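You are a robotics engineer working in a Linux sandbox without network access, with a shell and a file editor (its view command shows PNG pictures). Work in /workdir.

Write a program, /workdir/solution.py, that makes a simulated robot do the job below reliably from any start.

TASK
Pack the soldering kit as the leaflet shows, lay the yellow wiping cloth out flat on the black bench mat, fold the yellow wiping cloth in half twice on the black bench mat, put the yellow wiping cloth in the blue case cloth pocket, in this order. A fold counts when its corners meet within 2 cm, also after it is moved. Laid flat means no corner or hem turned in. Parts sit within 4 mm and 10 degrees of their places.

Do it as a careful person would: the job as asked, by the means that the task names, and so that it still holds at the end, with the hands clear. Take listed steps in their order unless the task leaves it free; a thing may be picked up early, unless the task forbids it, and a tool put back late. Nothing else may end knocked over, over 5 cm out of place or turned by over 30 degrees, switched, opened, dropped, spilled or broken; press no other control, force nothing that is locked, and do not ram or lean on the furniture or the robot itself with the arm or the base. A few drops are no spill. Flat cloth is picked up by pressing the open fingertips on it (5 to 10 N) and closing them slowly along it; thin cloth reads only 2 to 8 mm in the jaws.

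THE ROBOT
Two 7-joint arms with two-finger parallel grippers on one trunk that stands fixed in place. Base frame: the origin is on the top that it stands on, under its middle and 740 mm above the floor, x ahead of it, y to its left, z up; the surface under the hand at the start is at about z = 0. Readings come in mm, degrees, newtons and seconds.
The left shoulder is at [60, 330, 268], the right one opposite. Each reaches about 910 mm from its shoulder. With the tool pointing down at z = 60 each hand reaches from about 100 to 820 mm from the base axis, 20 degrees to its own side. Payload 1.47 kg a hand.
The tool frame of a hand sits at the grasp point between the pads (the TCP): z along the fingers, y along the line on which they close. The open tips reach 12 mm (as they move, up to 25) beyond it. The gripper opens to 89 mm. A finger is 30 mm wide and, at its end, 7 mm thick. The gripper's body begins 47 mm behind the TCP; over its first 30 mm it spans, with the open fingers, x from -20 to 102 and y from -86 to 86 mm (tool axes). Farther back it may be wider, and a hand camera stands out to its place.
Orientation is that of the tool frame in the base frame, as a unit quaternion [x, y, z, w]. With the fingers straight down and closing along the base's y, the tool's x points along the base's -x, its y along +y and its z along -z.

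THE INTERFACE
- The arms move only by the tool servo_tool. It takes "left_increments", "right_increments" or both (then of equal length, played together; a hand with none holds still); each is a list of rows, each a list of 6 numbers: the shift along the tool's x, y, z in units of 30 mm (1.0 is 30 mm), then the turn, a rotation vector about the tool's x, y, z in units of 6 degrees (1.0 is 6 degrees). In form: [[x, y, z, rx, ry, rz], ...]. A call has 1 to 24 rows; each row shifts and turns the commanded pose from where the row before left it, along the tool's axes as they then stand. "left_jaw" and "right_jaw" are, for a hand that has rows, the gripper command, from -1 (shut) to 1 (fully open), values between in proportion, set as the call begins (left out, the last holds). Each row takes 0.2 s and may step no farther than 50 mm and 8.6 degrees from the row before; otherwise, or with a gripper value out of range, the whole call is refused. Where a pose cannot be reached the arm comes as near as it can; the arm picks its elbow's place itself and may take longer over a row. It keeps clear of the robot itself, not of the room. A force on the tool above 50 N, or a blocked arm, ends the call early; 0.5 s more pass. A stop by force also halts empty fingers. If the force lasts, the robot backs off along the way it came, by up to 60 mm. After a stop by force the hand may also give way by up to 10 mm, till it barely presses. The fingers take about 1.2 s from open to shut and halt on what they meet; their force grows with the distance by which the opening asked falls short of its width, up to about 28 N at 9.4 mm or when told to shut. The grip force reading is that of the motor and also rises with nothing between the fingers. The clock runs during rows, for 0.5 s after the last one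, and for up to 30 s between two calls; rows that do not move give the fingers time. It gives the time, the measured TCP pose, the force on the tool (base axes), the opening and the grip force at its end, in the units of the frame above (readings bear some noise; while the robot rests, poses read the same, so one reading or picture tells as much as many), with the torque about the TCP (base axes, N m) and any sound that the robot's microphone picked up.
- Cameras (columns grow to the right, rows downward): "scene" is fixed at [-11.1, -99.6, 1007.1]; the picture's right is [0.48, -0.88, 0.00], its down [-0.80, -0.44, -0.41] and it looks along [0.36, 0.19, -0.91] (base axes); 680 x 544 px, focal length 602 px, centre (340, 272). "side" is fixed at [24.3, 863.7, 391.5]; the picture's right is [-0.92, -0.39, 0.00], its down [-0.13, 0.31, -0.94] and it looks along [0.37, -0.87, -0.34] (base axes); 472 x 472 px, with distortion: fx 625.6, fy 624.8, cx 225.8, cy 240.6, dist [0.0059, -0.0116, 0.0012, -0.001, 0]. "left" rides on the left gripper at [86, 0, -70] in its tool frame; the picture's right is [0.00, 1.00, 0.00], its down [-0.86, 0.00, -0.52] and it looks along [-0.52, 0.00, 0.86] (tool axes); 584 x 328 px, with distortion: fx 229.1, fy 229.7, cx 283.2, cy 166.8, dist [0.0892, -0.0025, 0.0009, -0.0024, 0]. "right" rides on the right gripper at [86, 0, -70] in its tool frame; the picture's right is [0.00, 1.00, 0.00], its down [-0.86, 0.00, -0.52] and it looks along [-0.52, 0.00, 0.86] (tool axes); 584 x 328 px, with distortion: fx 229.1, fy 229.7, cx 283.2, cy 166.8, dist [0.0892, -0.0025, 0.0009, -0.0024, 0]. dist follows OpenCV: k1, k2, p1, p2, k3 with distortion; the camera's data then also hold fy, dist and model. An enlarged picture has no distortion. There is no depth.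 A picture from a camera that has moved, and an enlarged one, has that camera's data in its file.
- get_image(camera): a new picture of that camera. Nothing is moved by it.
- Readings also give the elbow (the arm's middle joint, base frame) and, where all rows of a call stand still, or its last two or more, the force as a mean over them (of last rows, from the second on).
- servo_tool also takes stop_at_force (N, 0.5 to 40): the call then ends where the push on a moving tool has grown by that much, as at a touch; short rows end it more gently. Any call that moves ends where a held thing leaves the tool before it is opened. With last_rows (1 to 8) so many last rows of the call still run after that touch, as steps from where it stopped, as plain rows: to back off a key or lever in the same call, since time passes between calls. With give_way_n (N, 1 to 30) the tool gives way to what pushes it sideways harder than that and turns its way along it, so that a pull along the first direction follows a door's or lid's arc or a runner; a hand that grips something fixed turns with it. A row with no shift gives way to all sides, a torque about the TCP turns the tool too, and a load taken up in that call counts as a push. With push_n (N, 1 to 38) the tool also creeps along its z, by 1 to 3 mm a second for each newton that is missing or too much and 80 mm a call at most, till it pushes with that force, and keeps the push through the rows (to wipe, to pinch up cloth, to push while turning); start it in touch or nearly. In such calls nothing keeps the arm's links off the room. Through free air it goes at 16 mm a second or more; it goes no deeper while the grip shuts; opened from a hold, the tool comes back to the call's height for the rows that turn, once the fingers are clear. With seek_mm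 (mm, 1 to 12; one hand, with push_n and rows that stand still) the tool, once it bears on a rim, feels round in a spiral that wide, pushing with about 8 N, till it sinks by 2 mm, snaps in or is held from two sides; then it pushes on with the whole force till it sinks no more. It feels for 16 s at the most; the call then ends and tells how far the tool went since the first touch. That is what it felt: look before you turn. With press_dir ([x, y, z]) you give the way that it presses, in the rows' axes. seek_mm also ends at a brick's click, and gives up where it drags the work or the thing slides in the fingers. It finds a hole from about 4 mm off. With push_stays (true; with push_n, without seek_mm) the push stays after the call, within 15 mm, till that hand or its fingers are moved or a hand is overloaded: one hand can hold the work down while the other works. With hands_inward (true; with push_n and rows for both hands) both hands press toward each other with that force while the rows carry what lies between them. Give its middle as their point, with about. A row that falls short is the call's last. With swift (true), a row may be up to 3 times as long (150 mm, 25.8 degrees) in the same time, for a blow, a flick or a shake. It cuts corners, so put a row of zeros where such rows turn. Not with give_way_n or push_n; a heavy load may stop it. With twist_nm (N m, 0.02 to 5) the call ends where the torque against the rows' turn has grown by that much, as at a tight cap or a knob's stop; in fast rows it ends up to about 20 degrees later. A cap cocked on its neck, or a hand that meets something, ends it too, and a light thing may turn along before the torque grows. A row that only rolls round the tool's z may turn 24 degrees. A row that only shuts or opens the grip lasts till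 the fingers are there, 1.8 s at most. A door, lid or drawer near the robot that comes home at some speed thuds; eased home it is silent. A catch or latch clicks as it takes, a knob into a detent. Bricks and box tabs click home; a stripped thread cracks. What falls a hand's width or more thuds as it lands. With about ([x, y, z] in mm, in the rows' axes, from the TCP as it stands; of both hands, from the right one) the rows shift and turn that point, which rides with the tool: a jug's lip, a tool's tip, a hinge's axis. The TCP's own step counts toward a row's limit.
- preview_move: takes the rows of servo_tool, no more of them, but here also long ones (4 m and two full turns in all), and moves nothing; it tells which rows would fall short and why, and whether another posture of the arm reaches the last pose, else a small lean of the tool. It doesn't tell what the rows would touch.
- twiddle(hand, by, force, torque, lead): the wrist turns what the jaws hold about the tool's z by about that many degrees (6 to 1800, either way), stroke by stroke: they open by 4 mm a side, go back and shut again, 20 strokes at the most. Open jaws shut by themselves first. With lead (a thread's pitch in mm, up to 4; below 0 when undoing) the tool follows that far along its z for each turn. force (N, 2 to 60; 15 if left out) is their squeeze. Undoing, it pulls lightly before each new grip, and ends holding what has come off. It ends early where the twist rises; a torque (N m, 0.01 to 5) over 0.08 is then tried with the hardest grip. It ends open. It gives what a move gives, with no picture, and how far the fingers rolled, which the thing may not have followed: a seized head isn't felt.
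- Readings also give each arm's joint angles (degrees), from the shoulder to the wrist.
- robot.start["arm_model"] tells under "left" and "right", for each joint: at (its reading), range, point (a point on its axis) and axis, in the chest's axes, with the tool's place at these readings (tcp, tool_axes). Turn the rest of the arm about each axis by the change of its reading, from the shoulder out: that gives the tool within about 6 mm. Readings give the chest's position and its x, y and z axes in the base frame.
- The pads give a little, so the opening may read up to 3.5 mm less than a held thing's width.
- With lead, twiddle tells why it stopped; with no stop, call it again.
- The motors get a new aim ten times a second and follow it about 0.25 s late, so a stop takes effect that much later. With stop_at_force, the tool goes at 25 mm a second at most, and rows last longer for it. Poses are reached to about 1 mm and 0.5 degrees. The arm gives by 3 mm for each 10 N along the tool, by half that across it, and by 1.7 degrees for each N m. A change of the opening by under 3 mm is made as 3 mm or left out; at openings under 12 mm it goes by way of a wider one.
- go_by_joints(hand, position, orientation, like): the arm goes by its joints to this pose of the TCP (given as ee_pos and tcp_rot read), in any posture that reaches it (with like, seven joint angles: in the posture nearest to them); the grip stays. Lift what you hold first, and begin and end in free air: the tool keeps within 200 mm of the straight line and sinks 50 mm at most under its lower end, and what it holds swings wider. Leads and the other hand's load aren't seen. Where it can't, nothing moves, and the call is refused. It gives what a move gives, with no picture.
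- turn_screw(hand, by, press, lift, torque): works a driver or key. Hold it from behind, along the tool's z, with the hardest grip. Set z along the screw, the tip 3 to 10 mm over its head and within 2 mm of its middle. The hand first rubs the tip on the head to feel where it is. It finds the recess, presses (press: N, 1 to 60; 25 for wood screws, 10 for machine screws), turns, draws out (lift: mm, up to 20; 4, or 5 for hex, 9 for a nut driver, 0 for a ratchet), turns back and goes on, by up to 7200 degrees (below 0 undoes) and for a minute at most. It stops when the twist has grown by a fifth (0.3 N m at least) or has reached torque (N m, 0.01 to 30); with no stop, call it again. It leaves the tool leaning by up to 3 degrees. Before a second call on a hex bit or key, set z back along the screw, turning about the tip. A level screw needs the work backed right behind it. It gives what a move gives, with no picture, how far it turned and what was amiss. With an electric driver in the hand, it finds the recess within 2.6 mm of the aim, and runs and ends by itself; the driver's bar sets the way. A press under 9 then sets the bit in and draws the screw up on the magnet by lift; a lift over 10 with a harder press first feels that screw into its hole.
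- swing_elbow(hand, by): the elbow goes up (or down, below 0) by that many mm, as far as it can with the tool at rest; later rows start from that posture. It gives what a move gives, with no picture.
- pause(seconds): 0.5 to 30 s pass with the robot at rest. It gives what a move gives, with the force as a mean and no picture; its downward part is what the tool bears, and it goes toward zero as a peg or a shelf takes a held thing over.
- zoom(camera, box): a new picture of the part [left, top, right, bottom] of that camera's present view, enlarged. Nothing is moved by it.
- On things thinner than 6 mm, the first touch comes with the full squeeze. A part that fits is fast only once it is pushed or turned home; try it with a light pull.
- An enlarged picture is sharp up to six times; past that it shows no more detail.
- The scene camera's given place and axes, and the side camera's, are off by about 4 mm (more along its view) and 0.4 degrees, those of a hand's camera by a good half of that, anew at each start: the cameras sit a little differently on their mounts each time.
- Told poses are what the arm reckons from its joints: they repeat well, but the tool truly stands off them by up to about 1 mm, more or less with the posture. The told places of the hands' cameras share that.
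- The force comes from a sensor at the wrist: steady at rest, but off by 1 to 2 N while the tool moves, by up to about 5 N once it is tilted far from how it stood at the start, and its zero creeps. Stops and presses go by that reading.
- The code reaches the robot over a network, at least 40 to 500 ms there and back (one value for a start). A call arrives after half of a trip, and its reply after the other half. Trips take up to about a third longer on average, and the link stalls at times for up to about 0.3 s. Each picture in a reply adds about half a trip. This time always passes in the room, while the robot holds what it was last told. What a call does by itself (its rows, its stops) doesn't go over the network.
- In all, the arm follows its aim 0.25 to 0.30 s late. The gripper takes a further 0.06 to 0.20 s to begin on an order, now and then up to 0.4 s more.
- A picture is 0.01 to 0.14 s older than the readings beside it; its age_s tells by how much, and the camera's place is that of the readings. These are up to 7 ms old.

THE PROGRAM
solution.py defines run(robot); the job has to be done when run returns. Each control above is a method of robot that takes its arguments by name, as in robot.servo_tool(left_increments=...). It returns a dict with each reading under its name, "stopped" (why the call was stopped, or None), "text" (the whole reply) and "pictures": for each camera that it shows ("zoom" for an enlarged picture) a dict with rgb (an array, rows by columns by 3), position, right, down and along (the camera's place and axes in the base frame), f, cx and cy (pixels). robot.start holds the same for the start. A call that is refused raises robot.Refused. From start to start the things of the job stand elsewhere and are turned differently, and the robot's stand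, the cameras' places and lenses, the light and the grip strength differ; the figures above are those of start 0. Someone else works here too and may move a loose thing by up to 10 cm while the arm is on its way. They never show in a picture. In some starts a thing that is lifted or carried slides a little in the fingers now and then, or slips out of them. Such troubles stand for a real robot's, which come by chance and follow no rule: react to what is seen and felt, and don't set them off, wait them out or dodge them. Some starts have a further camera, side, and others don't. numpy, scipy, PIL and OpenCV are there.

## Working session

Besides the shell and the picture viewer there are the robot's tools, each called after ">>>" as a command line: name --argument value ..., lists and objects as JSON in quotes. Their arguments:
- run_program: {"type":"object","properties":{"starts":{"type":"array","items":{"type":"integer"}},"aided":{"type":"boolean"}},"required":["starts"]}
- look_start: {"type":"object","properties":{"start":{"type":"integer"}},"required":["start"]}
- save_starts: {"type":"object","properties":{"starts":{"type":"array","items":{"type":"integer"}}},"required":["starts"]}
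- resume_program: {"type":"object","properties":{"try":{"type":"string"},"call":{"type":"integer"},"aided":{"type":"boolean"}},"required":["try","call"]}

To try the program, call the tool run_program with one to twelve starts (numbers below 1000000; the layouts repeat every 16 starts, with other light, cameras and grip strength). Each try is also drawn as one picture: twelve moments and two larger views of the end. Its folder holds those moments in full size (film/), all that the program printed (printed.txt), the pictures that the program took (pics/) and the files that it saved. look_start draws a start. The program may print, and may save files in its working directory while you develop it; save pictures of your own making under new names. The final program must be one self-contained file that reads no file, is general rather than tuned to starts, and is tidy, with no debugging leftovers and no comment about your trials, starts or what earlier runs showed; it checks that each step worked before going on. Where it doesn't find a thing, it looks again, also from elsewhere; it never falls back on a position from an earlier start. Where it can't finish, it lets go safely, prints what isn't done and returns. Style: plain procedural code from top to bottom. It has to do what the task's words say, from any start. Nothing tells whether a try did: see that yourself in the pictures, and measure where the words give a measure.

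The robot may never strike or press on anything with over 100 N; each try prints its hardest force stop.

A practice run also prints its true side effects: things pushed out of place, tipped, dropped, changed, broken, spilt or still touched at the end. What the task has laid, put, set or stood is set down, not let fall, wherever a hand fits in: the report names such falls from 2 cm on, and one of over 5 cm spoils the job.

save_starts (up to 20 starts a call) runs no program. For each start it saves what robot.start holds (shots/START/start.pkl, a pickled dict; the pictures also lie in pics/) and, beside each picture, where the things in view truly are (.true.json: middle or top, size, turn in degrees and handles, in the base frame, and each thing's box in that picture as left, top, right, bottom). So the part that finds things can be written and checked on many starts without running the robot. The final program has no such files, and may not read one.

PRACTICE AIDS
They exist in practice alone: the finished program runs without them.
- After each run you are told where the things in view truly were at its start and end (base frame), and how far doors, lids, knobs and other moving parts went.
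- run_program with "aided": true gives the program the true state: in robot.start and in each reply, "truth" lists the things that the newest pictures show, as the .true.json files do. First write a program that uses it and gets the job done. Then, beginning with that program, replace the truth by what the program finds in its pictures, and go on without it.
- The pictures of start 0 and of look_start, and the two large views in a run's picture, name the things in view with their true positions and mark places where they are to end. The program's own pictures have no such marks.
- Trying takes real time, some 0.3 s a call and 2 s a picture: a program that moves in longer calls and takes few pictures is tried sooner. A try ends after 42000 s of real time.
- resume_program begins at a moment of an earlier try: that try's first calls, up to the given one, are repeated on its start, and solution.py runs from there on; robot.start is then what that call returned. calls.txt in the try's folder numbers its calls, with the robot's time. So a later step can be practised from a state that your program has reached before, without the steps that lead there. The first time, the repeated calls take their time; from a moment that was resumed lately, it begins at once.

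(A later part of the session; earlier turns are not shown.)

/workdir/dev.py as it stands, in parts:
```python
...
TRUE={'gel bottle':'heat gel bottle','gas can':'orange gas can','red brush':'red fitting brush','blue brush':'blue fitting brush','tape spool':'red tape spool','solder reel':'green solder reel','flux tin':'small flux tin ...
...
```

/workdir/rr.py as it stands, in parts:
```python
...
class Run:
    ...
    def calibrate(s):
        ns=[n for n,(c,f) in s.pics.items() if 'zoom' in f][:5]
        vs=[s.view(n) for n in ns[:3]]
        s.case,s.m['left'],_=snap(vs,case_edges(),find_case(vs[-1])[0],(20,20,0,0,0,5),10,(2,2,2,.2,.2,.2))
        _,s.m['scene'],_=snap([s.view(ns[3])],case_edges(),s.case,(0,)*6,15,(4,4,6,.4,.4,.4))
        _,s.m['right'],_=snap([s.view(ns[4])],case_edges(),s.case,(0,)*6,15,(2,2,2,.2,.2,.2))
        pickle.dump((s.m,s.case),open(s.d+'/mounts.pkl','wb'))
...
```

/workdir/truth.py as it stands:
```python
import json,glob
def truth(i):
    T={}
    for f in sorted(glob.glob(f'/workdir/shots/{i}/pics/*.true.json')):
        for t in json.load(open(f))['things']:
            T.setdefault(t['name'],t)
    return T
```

```bash
cd /workdir; cat src/g_cloth*; cat src/y_run* src/z_dev*
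```

```text
# ---------------------------------------------------------------- seeing the cloth

# Places on the cloth are (x, y) in the mat's frame.
CLOTH_DEPTH, CLOTH_WIDTH = 275, 335
LAYER = 1.5
NEAR_LEFT, NEAR_RIGHT, FAR_RIGHT, FAR_LEFT = range(4)
CORNER_SIGNS = np.array([[-1, 1], [-1, -1], [1, -1], [1, 1]])
POCKET_X = (HIGH_FOAM_X[1], CASE_HALF[0] - CASE_WALL)


def off_mat(job, places, height):
    """Places in the mat's frame, as points of the base frame."""
    places = np.asarray(places, float)
    return apply(job['mat'], np.concatenate([places, np.full(places.shape[:-1] + (1,), height)], -1))


def cloth_mask(view):
    """The pixels that have the hue of most of the yellow in a view; this leaves out yellowish wood."""
    yellow = mask(view, 'yellow') > .5
    hue = cv2.cvtColor(view['rgb'], cv2.COLOR_RGB2HSV)[..., 0]
    return (yellow & (np.abs(hue - np.median(hue[yellow] if yellow.any() else 0)) < 5.5)).astype(np.float32)


def cloth_rim(job, view):
    """The rim of the largest yellow patch in a view, or None."""
    plan = bench_map(view, cloth_mask(view), BENCH_CORNER, tuple(BENCH_SIZE // 2), 2, 5) > .5
    for operation in (cv2.MORPH_CLOSE, cv2.MORPH_OPEN):
        plan = cv2.morphologyEx(plan.astype(np.uint8), operation, np.ones((3, 3)))
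    rim = max(cv2.findContours(plan, cv2.RETR_EXTERNAL, cv2.CHAIN_APPROX_NONE)[0], key=cv2.contourArea, default=None)
    if rim is None or cv2.contourArea(rim) < 1500:
        return None
    rim = rim[:, 0, ::-1] * 2.0 + BENCH_CORNER
    return apply(np.linalg.inv(job['mat']), np.c_[rim, np.zeros(len(rim))])[:, :2]


def look_at_cloth(job):
    """The cloth's rim as seen from above, with the hands out of the way."""
    park(job)
    rim = cloth_rim(job, take(job, 'scene'))
    if rim is not None:
        rim = cloth_rim(job, take(job, 'scene', off_mat(job, np.r_[rim - 25, rim + 25], 5)))
    for view in lookouts(job) if rim is None else ():
        rim = cloth_rim(job, view)
        if rim is not None:
            break
    if rim is None:
        raise Unfinished('the cloth was not found')
    log('cloth', corners_of(rim).astype(int).tolist(), '%.3f' % share_of(rim), truth_cloth(job))
    return rim


def corners_of(rim):
    return rim[(rim @ CORNER_SIGNS.T).argmax(0)]


def side_length(rim, first, second):
    corners = corners_of(rim)
    return np.linalg.norm(corners[first] - corners[second])


def share_of(rim):
    """The area within the rim, as a share of the whole cloth's."""
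    return cv2.contourArea(rim.astype(np.float32)) / (CLOTH_DEPTH * CLOTH_WIDTH)


def hem_at(rim, first, second, inset):
    """The place on the side between two corners that lies inset from the first, and the way into the cloth there."""
    start, end = (rim @ CORNER_SIGNS.T).argmax(0)[[first, second]]
    ring, end = np.roll(rim, -start, 0), (end - start) % len(rim)
    side = ring[:end + 1] if end < len(rim) / 2 else np.r_[ring[:1], ring[:end - 1:-1]]
    near = side[np.argsort(np.abs(np.linalg.norm(side - side[0], axis=1) - inset))[:14]]
    place = near.mean(0)
    inward = np.linalg.svd(near - place)[2][1]
    return place, inward * np.sign(inward @ (rim.mean(0) - place))


def middle_of(rim, first, second):
    """The middle of the side between two corners, and the way into the cloth square to that side."""
    corners = corners_of(rim)
    place = hem_at(rim, first, second, side_length(rim, first, second) / 2)[0]
    inward = unit(corners[second] - corners[first]) @ [[0, 1], [-1, 0]]
    return place, inward * np.sign(inward @ (rim.mean(0) - place))


def is_on_mat(rim):
    return (np.abs(rim) < np.add(MAT_HALF, 3)).all()


# ---------------------------------------------------------------- handling the cloth

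INWARD = {'left': 90, 'right': -90}


def tips_at(job, hand, place, height, yaw, width=0, slant=(0, 0)):
    """The stance with the fingertips' middle over a place and their lowest point at a height.

    The wrist leans by the slant along x and y, and also away from its own shoulder if it is close to that.
    """
    place = off_mat(job, place, height)
    x, y = stretch(hand, place)
    ahead = math.degrees(math.asin(np.clip((math.sqrt(max(0, 245 ** 2 - y * y)) - x) / WRIST, 0, .7)))
    lean = Rotation.from_rotvec([-slant[1], slant[0] + ahead, 0], degrees=True).as_matrix()
    rotation = job['mat'][:3, :3] @ lean @ turn('z', yaw) @ DOWN
    place[2] += FINGER_HALF * abs(rotation[2, 0]) + (width / 2 + 7) * abs(rotation[2, 1])
    return stance_of(frame(place - rotation[:, 2] * tip_reach(width), rotation), hand)


def yaw_along(way, near):
    """The yaw, near a given one, at which the fingers close along a way."""
    return (math.degrees(math.atan2(-way[0], way[1])) - near + 90) % 180 - 90 + near


def sweep(job, legs, **options):
    """Takes the hands through legs, each a number of rows and their stances. Returns whether they got through."""
    paths = {hand: [stance(job, hand)] for hand in legs[0][1]}
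    for rows, goals in legs:
        spans = [np.abs(goals[hand] - path[-1]) for hand, path in paths.items()]
        rows = max(rows, *(math.ceil(max(np.linalg.norm(span[:3]) / 45, span[3:].sum() / 7.5)) for span in spans))
        for hand, path in paths.items():
            path += list(np.linspace(path[-1], goals[hand], rows + 1)[1:])
    through = not follow(job, {hand: path[1:] for hand, path in paths.items()}, **options) and arrived(job, legs[-1][1])
    if not through:
        log('  OFF', job['reading']['stopped'], {hand: stance(job, hand) - goal for hand, goal in legs[-1][1].items()})
    return through


def come_over(job, goals, width):
    """Brings the hands from above to these stances. Returns whether they got there."""
    set_jaws(job, goals, width)
    for lift, speed in ((150, 220), (25, 220), (0, 100)):
        lifted = {hand: goal + lift * UP for hand, goal in goals.items()}
        if move(job, lifted, speed) or not arrived(job, lifted):
            log('  OFF', lift, job['reading']['stopped'], {hand: stance(job, hand) - goal for hand, goal in lifted.items()})
            return False
    return True


def lift_off(job, hands):
    move(job, {hand: stance(job, hand) + 140 * UP for hand in hands}, 180)


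def release(job, goals, width):
    """Opens the fingers on the way to these stances and lifts them off the cloth."""
    sweep(job, [(3, goals), (1, goals)], **jaws(goals, width))
    lift_off(job, goals)


def let_cloth_go(job, hands):
    """Breaks off a step: lowers what the hands still hold onto the mat and opens them."""
    if any(1.2 < opening(job, hand) < 15 and stance(job, hand)[2] > 70 for hand in hands):
        move(job, {hand: stance(job, hand) + (60 - stance(job, hand)[2]) * UP for hand in hands}, stop_at_force=6)
    set_jaws(job, hands, 55)
    lift_off(job, hands)


def drag(job, place, way):
    """Presses on the cloth with the shut fingers of the better placed hand and draws it along."""
    hand = min(HANDS, key=lambda each: abs(np.linalg.norm(stretch(each, off_mat(job, place, 0))) - 450))
    yaw = 0 if place[0] > 0 else 180 * SIDE[hand]
    if come_over(job, {hand: tips_at(job, hand, place, 8, yaw)}, 0):
        hold_still(job, [hand], 4, push_n=5)
        step = np.r_[job['mat'][:3, :2] @ way, 0, 0, 0] / 10
        stopped = follow(job, {hand: stance(job, hand) + np.outer(range(1, 11), step)}, push_n=5)
        log('  drag', hand, way, stopped)
    lift_off(job, [hand])


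def lift_pinch(job, hands):
    """Tightens a slack pinch and lifts it a little. Returns whether each hand holds cloth."""
    slack = [hand for hand in hands if job['reading'][hand + '_grasp_force'] < 12]
    if slack:
        set_jaws(job, slack, max(opening(job, hand) for hand in slack) + 4)
        set_jaws(job, slack, 0)
    move(job, {hand: stance(job, hand) + 14 * UP for hand in hands}, 60)
    log('  pinched', len(slack), [(opening(job, hand), job['reading'][hand + '_grasp_force']) for hand in hands])
    return all(opening(job, hand) > 1.2 for hand in hands)


def pinch_hems(job, hems, yaws, layers, width):
    """With one finger on the cloth and one beside it, each hand gathers a hem. Returns whether all hold it."""
    slant = math.degrees(math.atan((LAYER * layers - .4) / (width + 7)))
    outside = 3.5 + .7 * layers
    goals = {hand: tips_at(job, hand, place + (width / 2 - outside) * inward, 4 + 2 * layers,
                           yaw_along(inward, yaws[hand]), width, -slant * inward)
             for hand, (place, inward) in hems.items()}
    if not come_over(job, goals, width):
        return False
    hold_still(job, hems, 3, push_n=8)
    steps = {hand: np.r_[job['mat'][:3, :2] @ inward * (width / 2 - 3) / 3, 0, 0, V['roll'] * (layers > 1) / 3] for hand, (_, inward) in hems.items()}
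    follow(job, {hand: stance(job, hand) + np.outer([1, 2, 3], steps[hand]) for hand in hems}, push_n=8, **jaws(hems, 0))
    return lift_pinch(job, hems)


def pinch_face(job, places, yaws, width):
    """With both fingers on the cloth, each hand gathers a crease. Returns whether all hold it."""
    if not come_over(job, {hand: tips_at(job, hand, place, 7, yaws[hand], width) for hand, place in places.items()}, width):
        return False
    hold_still(job, places, 3, push_n=7)
    hold_still(job, places, 3, push_n=7, **jaws(places, 0))
    return lift_pinch(job, places)


def pair_at(job, half, x, y, height, width=0):
    """Both hands' stances, half a span to either side of a place."""
    return {hand: tips_at(job, hand, (x, y + SIDE[hand] * half), height, INWARD[hand], width) for hand in HANDS}


# ---------------------------------------------------------------- laying out, folding and stowing the cloth

def spread_far_hem(job, rim):
    """Draws the far left corner out till the far hem has its whole length."""
    for _ in range(4):
        lack = CLOTH_WIDTH - side_length(rim, FAR_LEFT, FAR_RIGHT)
        if lack < 12:
            break
        place, inward = hem_at(rim, FAR_LEFT, NEAR_LEFT, 21)
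        drag(job, place + 4 * inward, (-8, min(lack, 130) + 15))
        rim = look_at_cloth(job)
    if side_length(rim, FAR_LEFT, FAR_RIGHT) < 290:
        raise Unfinished('the cloth could not be spread')
    return rim


def hang_and_lay(job, rim, width):
    """Lifts the cloth by its far corners till it hangs, and lays it down from its near hem on."""
    hems = {'left': hem_at(rim, FAR_LEFT, FAR_RIGHT, 18), 'right': hem_at(rim, FAR_RIGHT, FAR_LEFT, 18)}
    left, right = (hems[hand][0] for hand in HANDS)
    at = functools.partial(pair_at, job, np.linalg.norm(left - right) / 2 - 1)
    y, hang = (left[1] + right[1]) / 2, CLOTH_DEPTH - 27
    if (pinch_hems(job, hems, INWARD, 1, width)
            and sweep(job, [(4, at(68, y, 110)), (7, at(-12, y, hang + 35)), (6, at(-42, 0, hang + 35)),
                            (5, at(-150, 0, hang + 25)), (2, at(-150, 0, hang + 20))])
            and sweep(job, [(2, at(-140, 0, hang - 3)), (12, at(54, 0, 50)), (5, at(109, 0, 20))])):
        release(job, at(119, 0, 20, 60), 60)
    else:
        let_cloth_go(job, HANDS)


def is_flat(rim):
    sides = [side_length(rim, corner, (corner + 1) % 4) for corner in range(4)]
    return is_on_mat(rim) and share_of(rim) > .975 and (sides > np.tile([CLOTH_WIDTH - 10, CLOTH_DEPTH - 19], 2)).all()


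def lay_flat(job):
    """Returns the rim of the cloth that lies flat on the mat."""
    rim = look_at_cloth(job)
    for width in (38, 45, 35, 41):
        hang_and_lay(job, spread_far_hem(job, rim), width)
        rim = look_at_cloth(job)
        for _ in range(2):
            lack = CLOTH_WIDTH - side_length(rim, NEAR_LEFT, NEAR_RIGHT)
            if 6 < lack < 45 and share_of(rim) > .92:
                drag(job, corners_of(rim)[NEAR_RIGHT] + [22, 10], (-3, -lack - 10))
                rim = look_at_cloth(job)
        if is_flat(rim):
            return rim
    raise Unfinished('the cloth does not lie flat')


def hang_and_double(job, rim, width):
    """Lifts the cloth by its midline till both halves hang, and lays it down from its hems on."""
    corners, places = corners_of(rim), {}
    for hand, corner in (('left', NEAR_LEFT), ('right', NEAR_RIGHT)):
        x = corners[corner, 0] + CLOTH_DEPTH / 2
        places[hand] = np.array([x, SIDE[hand] * ((SIDE[hand] * rim[np.abs(rim[:, 0] - x) < 12, 1]).max() - 19)])
    across = places['left'] - places['right']
    at = functools.partial(pair_at, job, np.linalg.norm(across) / 2 - 1)
    hang, x = (CLOTH_DEPTH - width) / 2, -50
    if (pinch_face(job, places, {hand: yaw_along(across, 0) + INWARD[hand] for hand in HANDS}, width)
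            and sweep(job, [(8, at((places['left'][0] + places['right'][0]) / 2, 0, hang + 25)),
                            (4, at(x, 0, hang + 25)), (2, at(x, 0, hang + 20))])
            and sweep(job, [(2, at(x + 13, 0, hang - 3)), (8, at(x + hang - 18, 0, 35)), (4, at(x + hang + 22, 0, 12))])):
        release(job, at(x + hang + 37, 0, 11, width + 3), width + 3)
    else:
        let_cloth_go(job, HANDS)


def lies_behind(job, hand, place):
    """Whether the hand's camera still shows cloth at a place."""
    view = take(job, hand)
    patch = off_mat(job, place + lattice(range(-9, 10, 3), range(-4, 5, 2)), MAT_TOP + LAYER)
    share = sample(mask(view, 'yellow'), project(view, patch)).mean()
    log('  behind', float(share), truth_cloth(job))
    return share > .5


def turn_over(job, rim, width):
    """Takes the doubled cloth by its right end and carries that in an arc onto the left end."""
    (start, inward), (end, back) = middle_of(rim, NEAR_RIGHT, FAR_RIGHT), middle_of(rim, NEAR_LEFT, FAR_LEFT)
    yaws, way = (yaw_along(inward, 0), yaw_along(back, 0)), unit(end - start)

    def at(place, height, share=1, opened=0):
        return {'right': tips_at(job, 'right', place, height, np.interp(share, (0, 1), yaws), opened)}
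    first, last = start + (width - 8) * inward, end + (width - 50 + V['short']) * back
    arc = [(1, at(first + (1 - math.cos(math.pi * share)) / 2 * (last - first),
                  17 + V['arc'] * abs(math.sin(math.pi * share)) ** 1.3, share)) for share in np.arange(1, 21) / 20]
    if (pinch_hems(job, {'right': (start, inward)}, {'right': 0}, 2, width)
            and not lies_behind(job, 'right', start + 14 * inward) and sweep(job, arc)
            and not log('  held', last, truth_cloth(job, 'right'))):
        opened = at(last + (width / 2 + 1) * way, 14, 1, width + 6)
        sweep(job, [(3, opened), (1, opened)], **jaws(opened, width + 6))
        log('  open', truth_cloth(job, 'right'))
        if V['wipe']:
            sweep(job, [(6, at(last + (width / 2 + 1 + V['wipe']) * way, V['wipez'], 1, width + 6))])
            log('  wiped', truth_cloth(job, 'right'))
        lift_off(job, ['right'])
    else:
        let_cloth_go(job, ['right'])


def fold(job, rim, act, widths, size):
    """Has the cloth folded in half, to about this size. Returns its new rim."""
    before = share_of(rim)
    for width in widths:
        act(job, rim, width)
        rim = look_at_cloth(job)
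        if share_of(rim) < .8 * before:
            break
    sides = [side_length(rim, corner, (corner + 1) % 4) for corner in range(4)]
    log('FOLDED', np.array(sides))
    if not is_on_mat(rim) or share_of(rim) > .65 * before:
        raise Unfinished('the cloth is not folded')
    return rim


def pocket_frame(job):
    """The middle of the case's pocket, in the mat's frame."""
    return np.linalg.inv(job['mat']) @ job['case'] @ frame((np.mean(POCKET_X), 0, 0))


def draw_into_pocket(job, rim, width):
    """Lifts the folded cloth by its last fold, turns it round and draws it over the case's wall into the pocket."""
    place, inward = middle_of(rim, NEAR_RIGHT, FAR_RIGHT)
    pocket = pocket_frame(job)

    def at(x, y, height, opened=0, yaw=180):
        return {'left': tips_at(job, 'left', apply(pocket, (x, y, 0))[:2], height, yaw + heading(pocket), opened)}
    x = apply(np.linalg.inv(pocket), np.r_[place, 0])[0]
    if (pinch_hems(job, {'left': (place, inward)}, {'left': 0}, 4, width)
            and sweep(job, [(8, at(x, -195, 130, 0, 0)), (4, at(x, -190, 175, 0, 0)), (24, at(-30, -190, 175))])
            and not log('  turned', truth_cloth(job, 'left'))
            and sweep(job, [(2, at(-30, -190, 150)), (7, at(-12, -100, 85)), (4, at(-4, -60, 72)), (7, at(0, 20, 62)),
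                            (5, at(0, 62, 24))])):
        release(job, at(0, 66, 24, 50), 50)
    else:
        let_cloth_go(job, ['left'])


def stow(job, rim):
    for width in (48, 55, 45):
        draw_into_pocket(job, rim, width)
        rim = look_at_cloth(job)
        local = apply(np.linalg.inv(pocket_frame(job)), np.c_[rim, np.zeros(len(rim))])
        if (np.abs(local[:, :2]) < [np.ptp(POCKET_X) / 2 + 8, CASE_HALF[1] + 4]).all():
            return
        if not is_on_mat(rim):
            break
    raise Unfinished('the cloth is not in the pocket')


def fold_and_stow(job):
    job['mat'] = surer((job['mat'], .3), find_mat(take(job, 'scene', block_around(job['mat'], np.add(MAT_HALF, 60), 5)), job['case']))[0]
    rim = lay_flat(job)
    rim = fold(job, rim, hang_and_double, (41, 45, 38), (CLOTH_DEPTH / 2, CLOTH_WIDTH))
    rim = fold(job, rim, turn_over, (V['W2'], 55, 48), (CLOTH_DEPTH / 2, CLOTH_WIDTH / 2))
    stow(job, rim)


# ---------------------------------------------------------------- the job

def begin(robot):
    """What the program knows, as it stands at the start."""
    job = dict(robot=robot, reading=robot.start, gains={}, mounts={}, cameras={}, parts={}, packed=[], dropped=set(),
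               cloth=np.empty((0, 3)), case=None, mat=None)
    for camera in ('scene', *HANDS):
        picture = robot.start['pictures'][camera]
        job['gains'][camera], job['mounts'][camera] = white_gains(picture['rgb']), np.eye(4)
        whole = job['cameras'][camera] = prepare(picture, job['gains'][camera], np.eye(4))
        if camera in HANDS:
            whole['pose'] = np.linalg.inv(tool(job, camera)) @ whole['pose']
    return job


def let_go(job):
    """Lowers whatever a hand still holds till it rests, and opens that hand."""
    for hand in HANDS:
        if opening(job, hand) > 1.2 and job['reading'][hand + '_grasp_force'] > 8:
            here = stance(job, hand)
            move(job, {hand: here + (25 - here[2]) * UP}, stop_at_force=4)
            set_jaws(job, [hand], opening(job, hand) + GRIP_MARGIN)
            lift_off(job, [hand])


def run(robot):
    job = begin(robot)
    try:
        pack_kit(job)
        park(job)
        pickle.dump({k: v for k, v in job.items() if k != 'robot'}, open('job.pkl', 'wb')); log('PACKED')
        fold_and_stow(job)
        log('DONE')
    except (Unfinished, robot.Refused) as problem:
        print('Not done:', problem); log('NOT DONE', problem)
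        let_go(job)
    park(job)


import pickle, traceback, time, os
np.set_printoptions(precision=1, suppress=True, linewidth=200)
_T0 = time.time()
_STATE = {}
def log(*a):
    with open('log.txt', 'a') as f:
        print('[%4d %5.1f #%d]' % (time.time() - _T0, _STATE.get('time', 0), _STATE.get('n', 0)), *[round(x, 2) if isinstance(x, float) else x for x in a], file=f)
def start_number():
    return int(os.getcwd().split('start')[-1].split('_')[0].split('/')[0])
class Spy:
    def __init__(self, robot):
        self.robot, self.start, self.Refused = robot, robot.start, robot.Refused
    def __getattr__(self, name):
        def call(**k):
            t = time.time()
            _STATE['n'] = _STATE.get('n', 0) + 1
            r = getattr(self.robot, name)(**k)
            _STATE['last'] = r
            _STATE['time'] = r.get('time', _STATE.get('time', 0))
            with open('spy.txt', 'a') as f:
                print('#%d %s real %.1f sim %.1f' % (_STATE['n'], name, time.time() - t, _STATE['time']), {a: (len(b) if 'incr' in a else b) for a, b in k.items()},
                      r['text'].replace('\n', ' | ') if name not in ('get_image', 'zoom') else '', file=f)
            if r.get('truth'):
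                with open('truth.txt', 'a') as f:
                    print(_STATE['n'], repr([(t['name'], t.get('centre', t.get('top')), t.get('yaw'), t.get('tilt'), t.get('own_corners')) for t in r['truth']]), file=f)
            return r
        return call
_run = run
V = dict(roll=3, short=25, arc=85, wipe=0, wipez=14, W2=50)
def run(robot):
    k = start_number() // 16
    V.update(VARIANTS[k % len(VARIANTS)]); log('V', V)
    try: _run(Spy(robot))
    except Exception: log(traceback.format_exc())
VARIANTS = [{}]
def truth_cloth(job, camera=None):
    r = job['robot'].get_image(camera=camera) if camera else _STATE.get('last', {})
    for t in r.get('truth') or []:
        if t['name'] == 'yellow wiping cloth':
            c = np.array(t['own_corners']) - [*job['mat'][:2, 3], 0]
            return 'T %s %s' % (c.round().astype(int).tolist(), t.get('lies_open'))
    return ''
```

```bash
cd /workdir; cat rr.py; cat mont.py; cat res.sh; cat cl4.sh; cat build.sh; cat mock.py | head -60; ls runs | tail -30; nproc
```

```text
# replay helpers: the pictures, truths and calibrations of a run
from dev import *
import re,ast,os
def log(*a): pass
import dev; dev.log=log
class Run:
    def __init__(s,d):
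        s.d=d=d if '/' in d else 'runs/'+d
        s.T={int(l.split(' ',1)[0]):{t[0]:t[1:] for t in ast.literal_eval(l.split(' ',1)[1])} for l in open(d+'/truth.txt')} if os.path.exists(d+'/truth.txt') else {}
        calls=[(int(l.split()[0][1:]),re.search(r"'camera': '(\w+)'",l).group(1)) for l in open(d+'/spy.txt') if l.split()[1] in('get_image','zoom')]
        fs=[f[:-4] for f in sorted(glob.glob(d+'/pics/*.png'),key=lambda f:int(os.path.basename(f).split('_')[0])) if '/000_' not in f]
        s.pics={n:(c,f) for (n,c),f in zip(calls,fs)}
        s.g={c:white_gains(loadpic(d+'/pics/000_'+c)['rgb']) for c in('scene','left','right')}
        s.m={c:np.eye(4) for c in s.g}
        s.log=[(int(re.search(r'#(\d+)',l).group(1)),l.split('] ',1)[1].rstrip()) for l in open(d+'/log.txt') if l.startswith('[')]
        if os.path.exists(d+'/mounts.pkl'): s.m,s.case=lp(d+'/mounts.pkl')
    def view(s,n):
        c,f=s.pics[n]; return prepare(loadpic(f),s.g[c],s.m[c])
    def calibrate(s):
        ns=[n for n,(c,f) in s.pics.items() if 'zoom' in f][:5]
        vs=[s.view(n) for n in ns[:3]]
        s.case,s.m['left'],_=snap(vs,case_edges(),find_case(vs[-1])[0],(20,20,0,0,0,5),10,(2,2,2,.2,.2,.2))
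        _,s.m['scene'],_=snap([s.view(ns[3])],case_edges(),s.case,(0,)*6,15,(4,4,6,.4,.4,.4))
        _,s.m['right'],_=snap([s.view(ns[4])],case_edges(),s.case,(0,)*6,15,(2,2,2,.2,.2,.2))
        pickle.dump((s.m,s.case),open(s.d+'/mounts.pkl','wb'))
    def true(s,n,name):
        t=s.T.get(n,{}).get(TRUE[name])
        return t and truepose(name,dict(centre=t[0],yaw=t[1]))
import sys, glob, cv2, numpy as np
def mont(files, out, cols, w):
    ims=[]
    for f in files:
        im=cv2.imread(f); h=int(im.shape[0]*w/im.shape[1]); im=cv2.resize(im,(w,h),interpolation=cv2.INTER_AREA)
        cv2.putText(im,f.split('/')[-3][-7:]+' '+f.split('/')[-1][:-4] if f.count('/')>1 else f,(3,12),0,.42,(255,255,255),1); ims.append(im)
    H=max(i.shape[0] for i in ims); ims=[np.pad(i,((0,H-i.shape[0]),(0,0),(0,0))) for i in ims]
    while len(ims)%cols: ims.append(0*ims[0])
    cv2.imwrite(out,np.vstack([np.hstack(ims[i:i+cols]) for i in range(0,len(ims),cols)]))
if __name__=='__main__':
    mont(sys.argv[4:],sys.argv[1],int(sys.argv[2]),int(sys.argv[3]))
#!/bin/sh
# res.sh RUN 'python body using job' : build a resume experiment with the job state of RUN
cd /workdir; python3 - "$1" "$2" > /tmp/state.py <<'P'
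import pickle,sys,base64,textwrap
j=pickle.load(open('runs/%s/job.pkl'%sys.argv[1],'rb'))
for c in j['cameras'].values(): c['rgb']=c['rgb'].shape; c['masks']={}
print('import base64\n_JOB=%r'%base64.b64encode(pickle.dumps(j)))
print('''def A(*a): return np.array(a, float)
def run(robot):
    job = pickle.loads(base64.b64decode(_JOB))
    for c in job['cameras'].values(): c['rgb'] = np.zeros(c['rgb'], np.float32)
    job['robot'] = Spy(robot)
    job['reading'] = job['robot'].pause(seconds=.5)
    try:
%s
    except Exception: log(traceback.format_exc())'''%textwrap.indent(sys.argv[2],' '*8))
P
./build.sh /tmp/state.py
#!/bin/bash
# cl4.sh RUN starts... : compact cloth log from the first label on (default: PACKED)
r=$1; shift
for s in "$@"; do echo "== $s"; sed -n "/${FROM:-PACKED}/,\$p" runs/${r}_start$s/log.txt | sed -E 's/^\[ *[0-9]+ +[0-9.]+ (#[0-9]+)\]/\1/; s/np.float64\(([-0-9]+)\.[0-9]*\)/\1/; s/, /,/g; s/\],\[/ /g; s/\[\[|\]\]/|/g' | grep -v -e rewinding -e PACKED | cut -c1-${W:-170}; done
#!/bin/sh
# build.sh [extra file]: development build (with logging); the final one leaves out z_dev
cd /workdir; cat src/[a-z]_*.py $1 > solution.py; python3 -c "import solution"
"""Dry run of solution.py against a kinematic stand-in (start pictures only)."""
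import pickle, sys, os, json, glob, numpy as np
from scipy.spatial.transform import Rotation as R
class Mock:
    class Refused(Exception): pass
    def __init__(s, n):
        s.start = pickle.load(open('/workdir/shots/%d/start.pkl' % n, 'rb'))
        d = json.load(open(glob.glob('/workdir/shots/%d/pics/*scene*.true.json' % n)[0]))
        s.start['truth'] = d if isinstance(d, list) else d['things']
        s.r = dict(s.start); s.r['stopped'] = None
    def reply(s, **k): return {**s.r, 'text': '', **k}
    def servo_tool(s, **k):
        lens = {len(k[h + '_increments']) for h in ('left', 'right') if h + '_increments' in k}
        assert len(lens) == 1 and 1 <= max(lens) <= 24, lens
        for h in ('left', 'right'):
            p, q = np.array(s.r[h + '_ee_pos'], float), R.from_quat(s.r[h + '_tcp_rot'])
            for row in k.get(h + '_increments', []):
                row = np.array(row)
                if np.linalg.norm(row[:3]) * 30 > 50 or np.linalg.norm(row[3:]) * 6 > 8.6: raise s.Refused('row too long %s' % row)
                p = p + q.apply(row[:3] * 30); q = q * R.from_rotvec(row[3:] * 6, degrees=True)
            s.r[h + '_ee_pos'], s.r[h + '_tcp_rot'] = p.tolist(), q.as_quat().tolist()
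            if h + '_jaw' in k:
                w = (k[h + '_jaw'] + 1) * 44.5
                s.r[h + '_opening'] = w + 11 if 21.9 < s.r[h + '_opening'] - w < 25.1 and w > 5 else max(w, 2.3)
        s.r['time'] += .5 + .2 * max(lens)
        return s.reply()
    def get_image(s, camera): return s.reply()
    def zoom(s, camera, box): return s.reply(pictures={'zoom': s.start['pictures'][camera]})
    def pause(s, seconds): return s.reply()
    def preview_move(s, **k): return s.reply()
    def go_by_joints(s, **k): return s.reply()
for n in map(int, sys.argv[1:]):
    d = '/tmp/mock/x_start%d' % n; os.makedirs(d, exist_ok=True); os.chdir(d)
    for f in glob.glob('*.txt'): os.remove(f)
    g = {}; exec(compile(open('/workdir/solution.py').read(), 'solution.py', 'exec'), g)
    rims = pickle.load(open('/workdir/v/rims.pkl', 'rb')); look = g['look_at_cloth']
    def fake(job): look(job); return rims.pop(0)
    g['look_at_cloth'] = fake
    for f, r in (('is_packed', True), ('lies_behind', False)): g[f] = lambda *a, f=g[f], r=r: (f(*a), r)[1]
    g['track_case'] = lambda job, *a, f=g['track_case']: (f(job, *a), job['case'])[1]
    take = g['take']; g['take'] = lambda job, c, a=None: (take(job, c, a), take(job, 'scene'))[1]
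    g['calibrate'] = lambda *a: None
    m = Mock(n % 16); g['run'](m); print(n, 'ok, sim', round(m.r['time']))
034_start60
034_start64
034_start76
034_start80
034_start92
035_start0
035_start14
035_start15
035_start17
035_start19
035_start20
035_start27
035_start38
035_start39
035_start40
035_start41
035_start5
036_start20
037_start10
037_start12
037_start13
037_start16
037_start2
037_start21
037_start24
037_start31
037_start33
037_start35
037_start43
037_start46
2
```

```bash
cd /workdir; cut -c1-220 runs/037_start13/log.txt | head -50
```

```text
[   0   0.0 #0] V {'roll': 3, 'short': 25, 'arc': 85, 'wipe': 0, 'wipez': 14, 'W2': 50}
[  77  27.3 #14] calibrate scene 0.97 [1.9 2.4 1.7]
[  99  35.3 #17] calibrate right 0.97 [-2.  -2.6  3.6]
[  99  35.3 #17] case [344.4 331.1   0. ] 0.32 [array([1.9, 2.4, 1.7]), array([ 1.7, -0.7,  1.3]), array([-2. , -2.6,  3.6])]
[ 124  44.6 #21]   case 0.94 [-0.1 -0.1 -0.3]
[ 131  44.6 #22] missing []
[ 147  44.6 #24] gel bottle left 1.0 [411.  128.4  66.5  60.    0.    0. ] [314.2 343.8  68.5  60.3   0.    0. ] [126, 126, 114]
[ 206  72.2 #31]   before grip False 0.79 [-0.1 -0.2  0. ]
[ 212  73.9 #33]   gripped 0.54 [-0.2  0.   0. ] 32.4
[ 234  79.6 #37]   in hand 0.8116109 [ 0.5 -1.   0. ] 0.8116109 [ 0.5 -1.   0. ]
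[ 237  79.6 #38]   case 0.99 [0.2 0.1 0. ]
[ 253  85.0 #41]   lowered (0, 0) False [-0.9  0.2  0.5 -0.1 -0.  -0.1]
[ 263  88.2 #44]   seated 0.61 [-1.3 -1.5 22.6] 0.57249117
[ 269  88.2 #46] gas can left 0.0 [250.  136.9  80.9  60.    0.    0. ] [313.8 404.8  82.9  60.3   0.    0. ] [177, 177, 129]
[ 351 110.8 #54]   before grip False 0.84 [0.1 0.2 0. ]
[ 357 112.6 #56]   gripped 0.61 [0.5 0.8 0. ] 39.6
[ 379 119.1 #60]   in hand 0.7128424 [0. 0. 0.] 0.7128424 [0. 0. 0.]
[ 381 119.1 #61]   case 0.95 [ 0.5  0.  -0.4]
[ 397 124.4 #64]   lowered (0, 0) False [ 0.7 -0.2  0.4 -0.1  0.2  0.3]
[ 407 127.4 #67]   seated 0.76 [-0.3 -0.1 21.2] 0.6569744
[ 420 131.7 #71] red brush right 2.8 [284.6  70.7  32.8   0.8 -23.   -0. ] [314.5 273.   67.6 -89.7  67.    0. ] [138, 138, 114]
[ 470 142.2 #76]   not picked None 36.0
[ 505 142.2 #78] red brush right 2.2 [ 339.3   69.3   32.8 -179.4  -23.    -0. ] [314.5 273.   67.6 -89.7  67.    0. ] [138, 138, 114]
[ 531 166.1 #82]   not picked None 36.0
[ 539 166.1 #84] red brush right 4.8 [284.5  70.   32.8   0.5 -23.    0. ] [314.5 273.   67.6 -89.7  67.    0. ] [138, 138, 114]
[ 574 177.7 #88]   not picked None 36.0
[ 599 177.7 #90] red brush right 5.2 [ 339.4   69.3   32.8 -179.7  -23.     0. ] [314.5 273.   67.6 -89.7  67.    0. ] [138, 138, 114]
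[ 617 198.8 #94]   not picked None 36.0
[ 622 198.8 #96] red brush right 7.8 [284.8  70.   32.8   0.5 -23.    0. ] [314.5 273.   67.6 -89.7  67.    0. ] [138, 138, 114]
[ 662 209.1 #100]   not picked None 36.0
[ 713 232.1 #105] red brush left 8.2 [339.4  69.4  32.8 180.3 -23.   -0. ] [334.3 292.9  67.6   0.3  67.    0. ] [138, 138, 114]
[ 738 243.5 #110]   not picked None 35.6
[ 766 255.9 #116] red brush right 11.8 [284.2  70.4  32.8   1.  -23.    0. ] [314.5 273.   67.6 -89.7  67.    0. ] [138, 138, 114]
[ 801 265.6 #121]   not picked None 36.0
[ 827 265.6 #123] red brush right 8.2 [ 339.8   69.3   32.8 -179.6  -23.     0. ] [314.5 273.   67.6 -89.7  67.    0. ] [138, 138, 114]
[ 852 287.9 #127]   not picked None 36.0
[ 858 287.9 #129] red brush right 13.8 [284.6  70.1  32.8   0.5 -23.    0. ] [314.5 273.   67.6 -89.7  67.    0. ] [138, 138, 114]
[ 897 298.4 #133]   not picked None 36.0
[ 897 298.4 #133] NOT DONE the red brush is not packed
```

```bash
cd /workdir; cat dev.py; cat > t40.py <<'E'
from rr import *
r=Run('037_start13'); r.calibrate()
for n in r.pics:
    if 70<n<90: print(n, r.pics[n], r.T.get(n,{}).get(TRUE['red brush']))
E
python3 t40.py; cut -c1-200 runs/037_start2/log.txt | sed -n '18,60p'
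```

```text
# offline helpers on top of the program's own sources
import glob, pickle, json
for _f in sorted(glob.glob('/workdir/src/[a-y]_*.py')): exec(compile(open(_f).read(),_f,'exec'))
from truth import truth
from vis0 import tile, save, lp, loadpic
np.set_printoptions(precision=2,suppress=True,linewidth=160)
TRUE={'gel bottle':'heat gel bottle','gas can':'orange gas can','red brush':'red fitting brush','blue brush':'blue fitting brush','tape spool':'red tape spool','solder reel':'green solder reel','flux tin':'small flux tin','olive box':'small olive box','abrasive block':'brown abrasive block'}
def truepose(n,t):
    h=PARTS[n]['size'][2]
    if 'brush' in n: R=turn('z',t['yaw']+90)@turn('y',-90)
    else: R=turn('z',t['yaw']-90)
    return frame(t['centre'],R)@frame((0,0,-h/2))
def overlay(view,edges,pose,im=None,col=(0,255,255)):
    im=np.clip(view['rgb'],0,255).astype(np.uint8) if im is None else im
    for c,P,N in edges(view,pose):
        for u,v in project(view,apply(pose,P)): cv2.circle(im,(int((u-.5)*8),int((v-.5)*8)),6,col,-1,cv2.LINE_AA,3)
    return im
76 ('right', 'runs/037_start13/pics/094_right') ([288.0, 69.0, 13.0], -90.0, 90, None)
82 ('right', 'runs/037_start13/pics/102_right') ([288.0, 69.0, 13.0], -90.0, 90, None)
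88 ('right', 'runs/037_start13/pics/109_right') ([288.0, 69.0, 13.0], -90.0, 90, None)
[ 379 119.2 #61]   case 0.93 [-0.2 -0.   0.2]
[ 396 125.6 #64]   lowered (0, 0) False [-0.1  0.3  0.1 -0.3 -0.  -0.4]
[ 409 129.6 #67]   seated 0.72 [ 0.2 -0.2 21.7] 0.7623411
[ 422 134.7 #71] red brush right 2.0 [265.   70.5  32.8 -13.3 -23.   -0. ] [314.6 273.1  67.6 -90.2  67.    0. ] [138, 138, 114]
[ 480 154.6 #79]   before grip False 0.79 [-1.4  0.1  0. ]
[ 489 157.0 #81]   gripped 0.69 [ 0.  -0.9  1. ] 22.1
[ 534 168.4 #86]   in hand 0.76035553 [ 0. -1.  0.] 0.7866758 [-1. -3.  0.]
[ 539 168.4 #87]   case 0.96 [-0.5  0.3  0. ]
[ 558 175.3 #90]   lowered (0, 0) False [-0.6 -0.   0.1  0.3  0.3 -0.1]
[ 570 178.6 #93]   seated 0.68 [-1.2  2.7 18.4] 0.7428751
[ 574 178.6 #95] blue brush right 1.5 [235.5 -10.9  32.8  -3.1 -23.   -0. ] [314.5 229.2  67.6 -90.2  67.    0. ] [174, 174, 114]
[ 624 197.2 #103]   before grip False 0.87 [-0.6 -0.1  0. ]
[ 632 199.4 #105]   gripped 0.76 [-0.  -0.4  0.3] 22.1
[ 653 207.8 #107]   OFF stopped in row 23 (right hand): the held thing left the tool; the commanded pose is now the measured one [297.6 172.6 173.5 -70.   46.    0.1] [314.5 229.2 173.6 -90.2  67.    
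[ 653 207.8 #107] LOST blue brush 10.9 [297.6 172.6 173.5 -70.   46.    0.1]
[ 676 217.5 #111]   case 0.87 [ 0.   0.1 -1. ]
[ 688 217.5 #112] NO WAY blue brush 0
[ 698 217.5 #114] blue brush right 6.2 [254.6 193.1  29.  -68.6   0.    0. ] [313.3 -42.3  29.  -60.    0.    0. ] [67, 67, 43]
[ 777 250.6 #121]   before grip False 0.91 [-0.5  0.7  0.1]
[ 784 252.9 #123]   gripped 0.64 [-0.  -1.   0.8] 22.1
[ 814 264.3 #131] blue brush right 0.7 [304.1 -26.3  32.8 -60.  -23.    0. ] [314.5 229.2  67.6 -90.2  67.    0. ] [174, 174, 114]
[ 830 269.7 #135]   not picked None 35.5
[ 841 269.7 #137] blue brush right 3.6 [ 332.3  -72.2   32.8 -239.9  -23.     0. ] [314.5 229.2  67.6 -90.2  67.    0. ] [174, 174, 114]
[ 865 284.1 #141]   not picked None 35.5
[ 877 284.1 #143] blue brush right 3.7 [305.  -25.4  32.8 -60.1 -23.    0. ] [314.5 229.2  67.6 -90.2  67.    0. ] [174, 174, 114]
[ 905 298.6 #147]   not picked None 35.5
[ 913 298.6 #149] blue brush right 6.6 [ 332.4  -72.3   32.8 -240.   -23.     0. ] [314.5 229.2  67.6 -90.2  67.    0. ] [174, 174, 114]
[ 941 311.2 #153]   not picked None 35.5
[ 952 311.2 #155] blue brush right 6.7 [304.8 -25.3  32.8 -60.  -23.    0. ] [314.5 229.2  67.6 -90.2  67.    0. ] [174, 174, 114]
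[ 976 325.8 #159]   not picked None 35.5
[ 993 325.8 #161] blue brush right 9.6 [ 332.3  -72.7   32.8 -239.9  -23.     0. ] [314.5 229.2  67.6 -90.2  67.    0. ] [174, 174, 114]
[1015 340.5 #165]   not picked None 35.5
[1024 340.5 #167] blue brush right 9.7 [304.7 -25.1  32.8 -60.  -23.   -0. ] [314.5 229.2  67.6 -90.2  67.    0. ] [174, 174, 114]
[1048 354.8 #171]   not picked None 35.5
[1048 354.8 #171] NOT DONE the blue brush is not packed
```

```bash
cd /workdir; python3 mont.py v/a.png 2 700 runs/037_start13/pics/094_right.png runs/037_start13/pics/102_right.png $(python3 - <<'E'
from rr import *
r=Run('037_start2')
print(*[r.pics[n][1]+'.png' for n in (135,141)])
E
)
```

```text
(no output)
```

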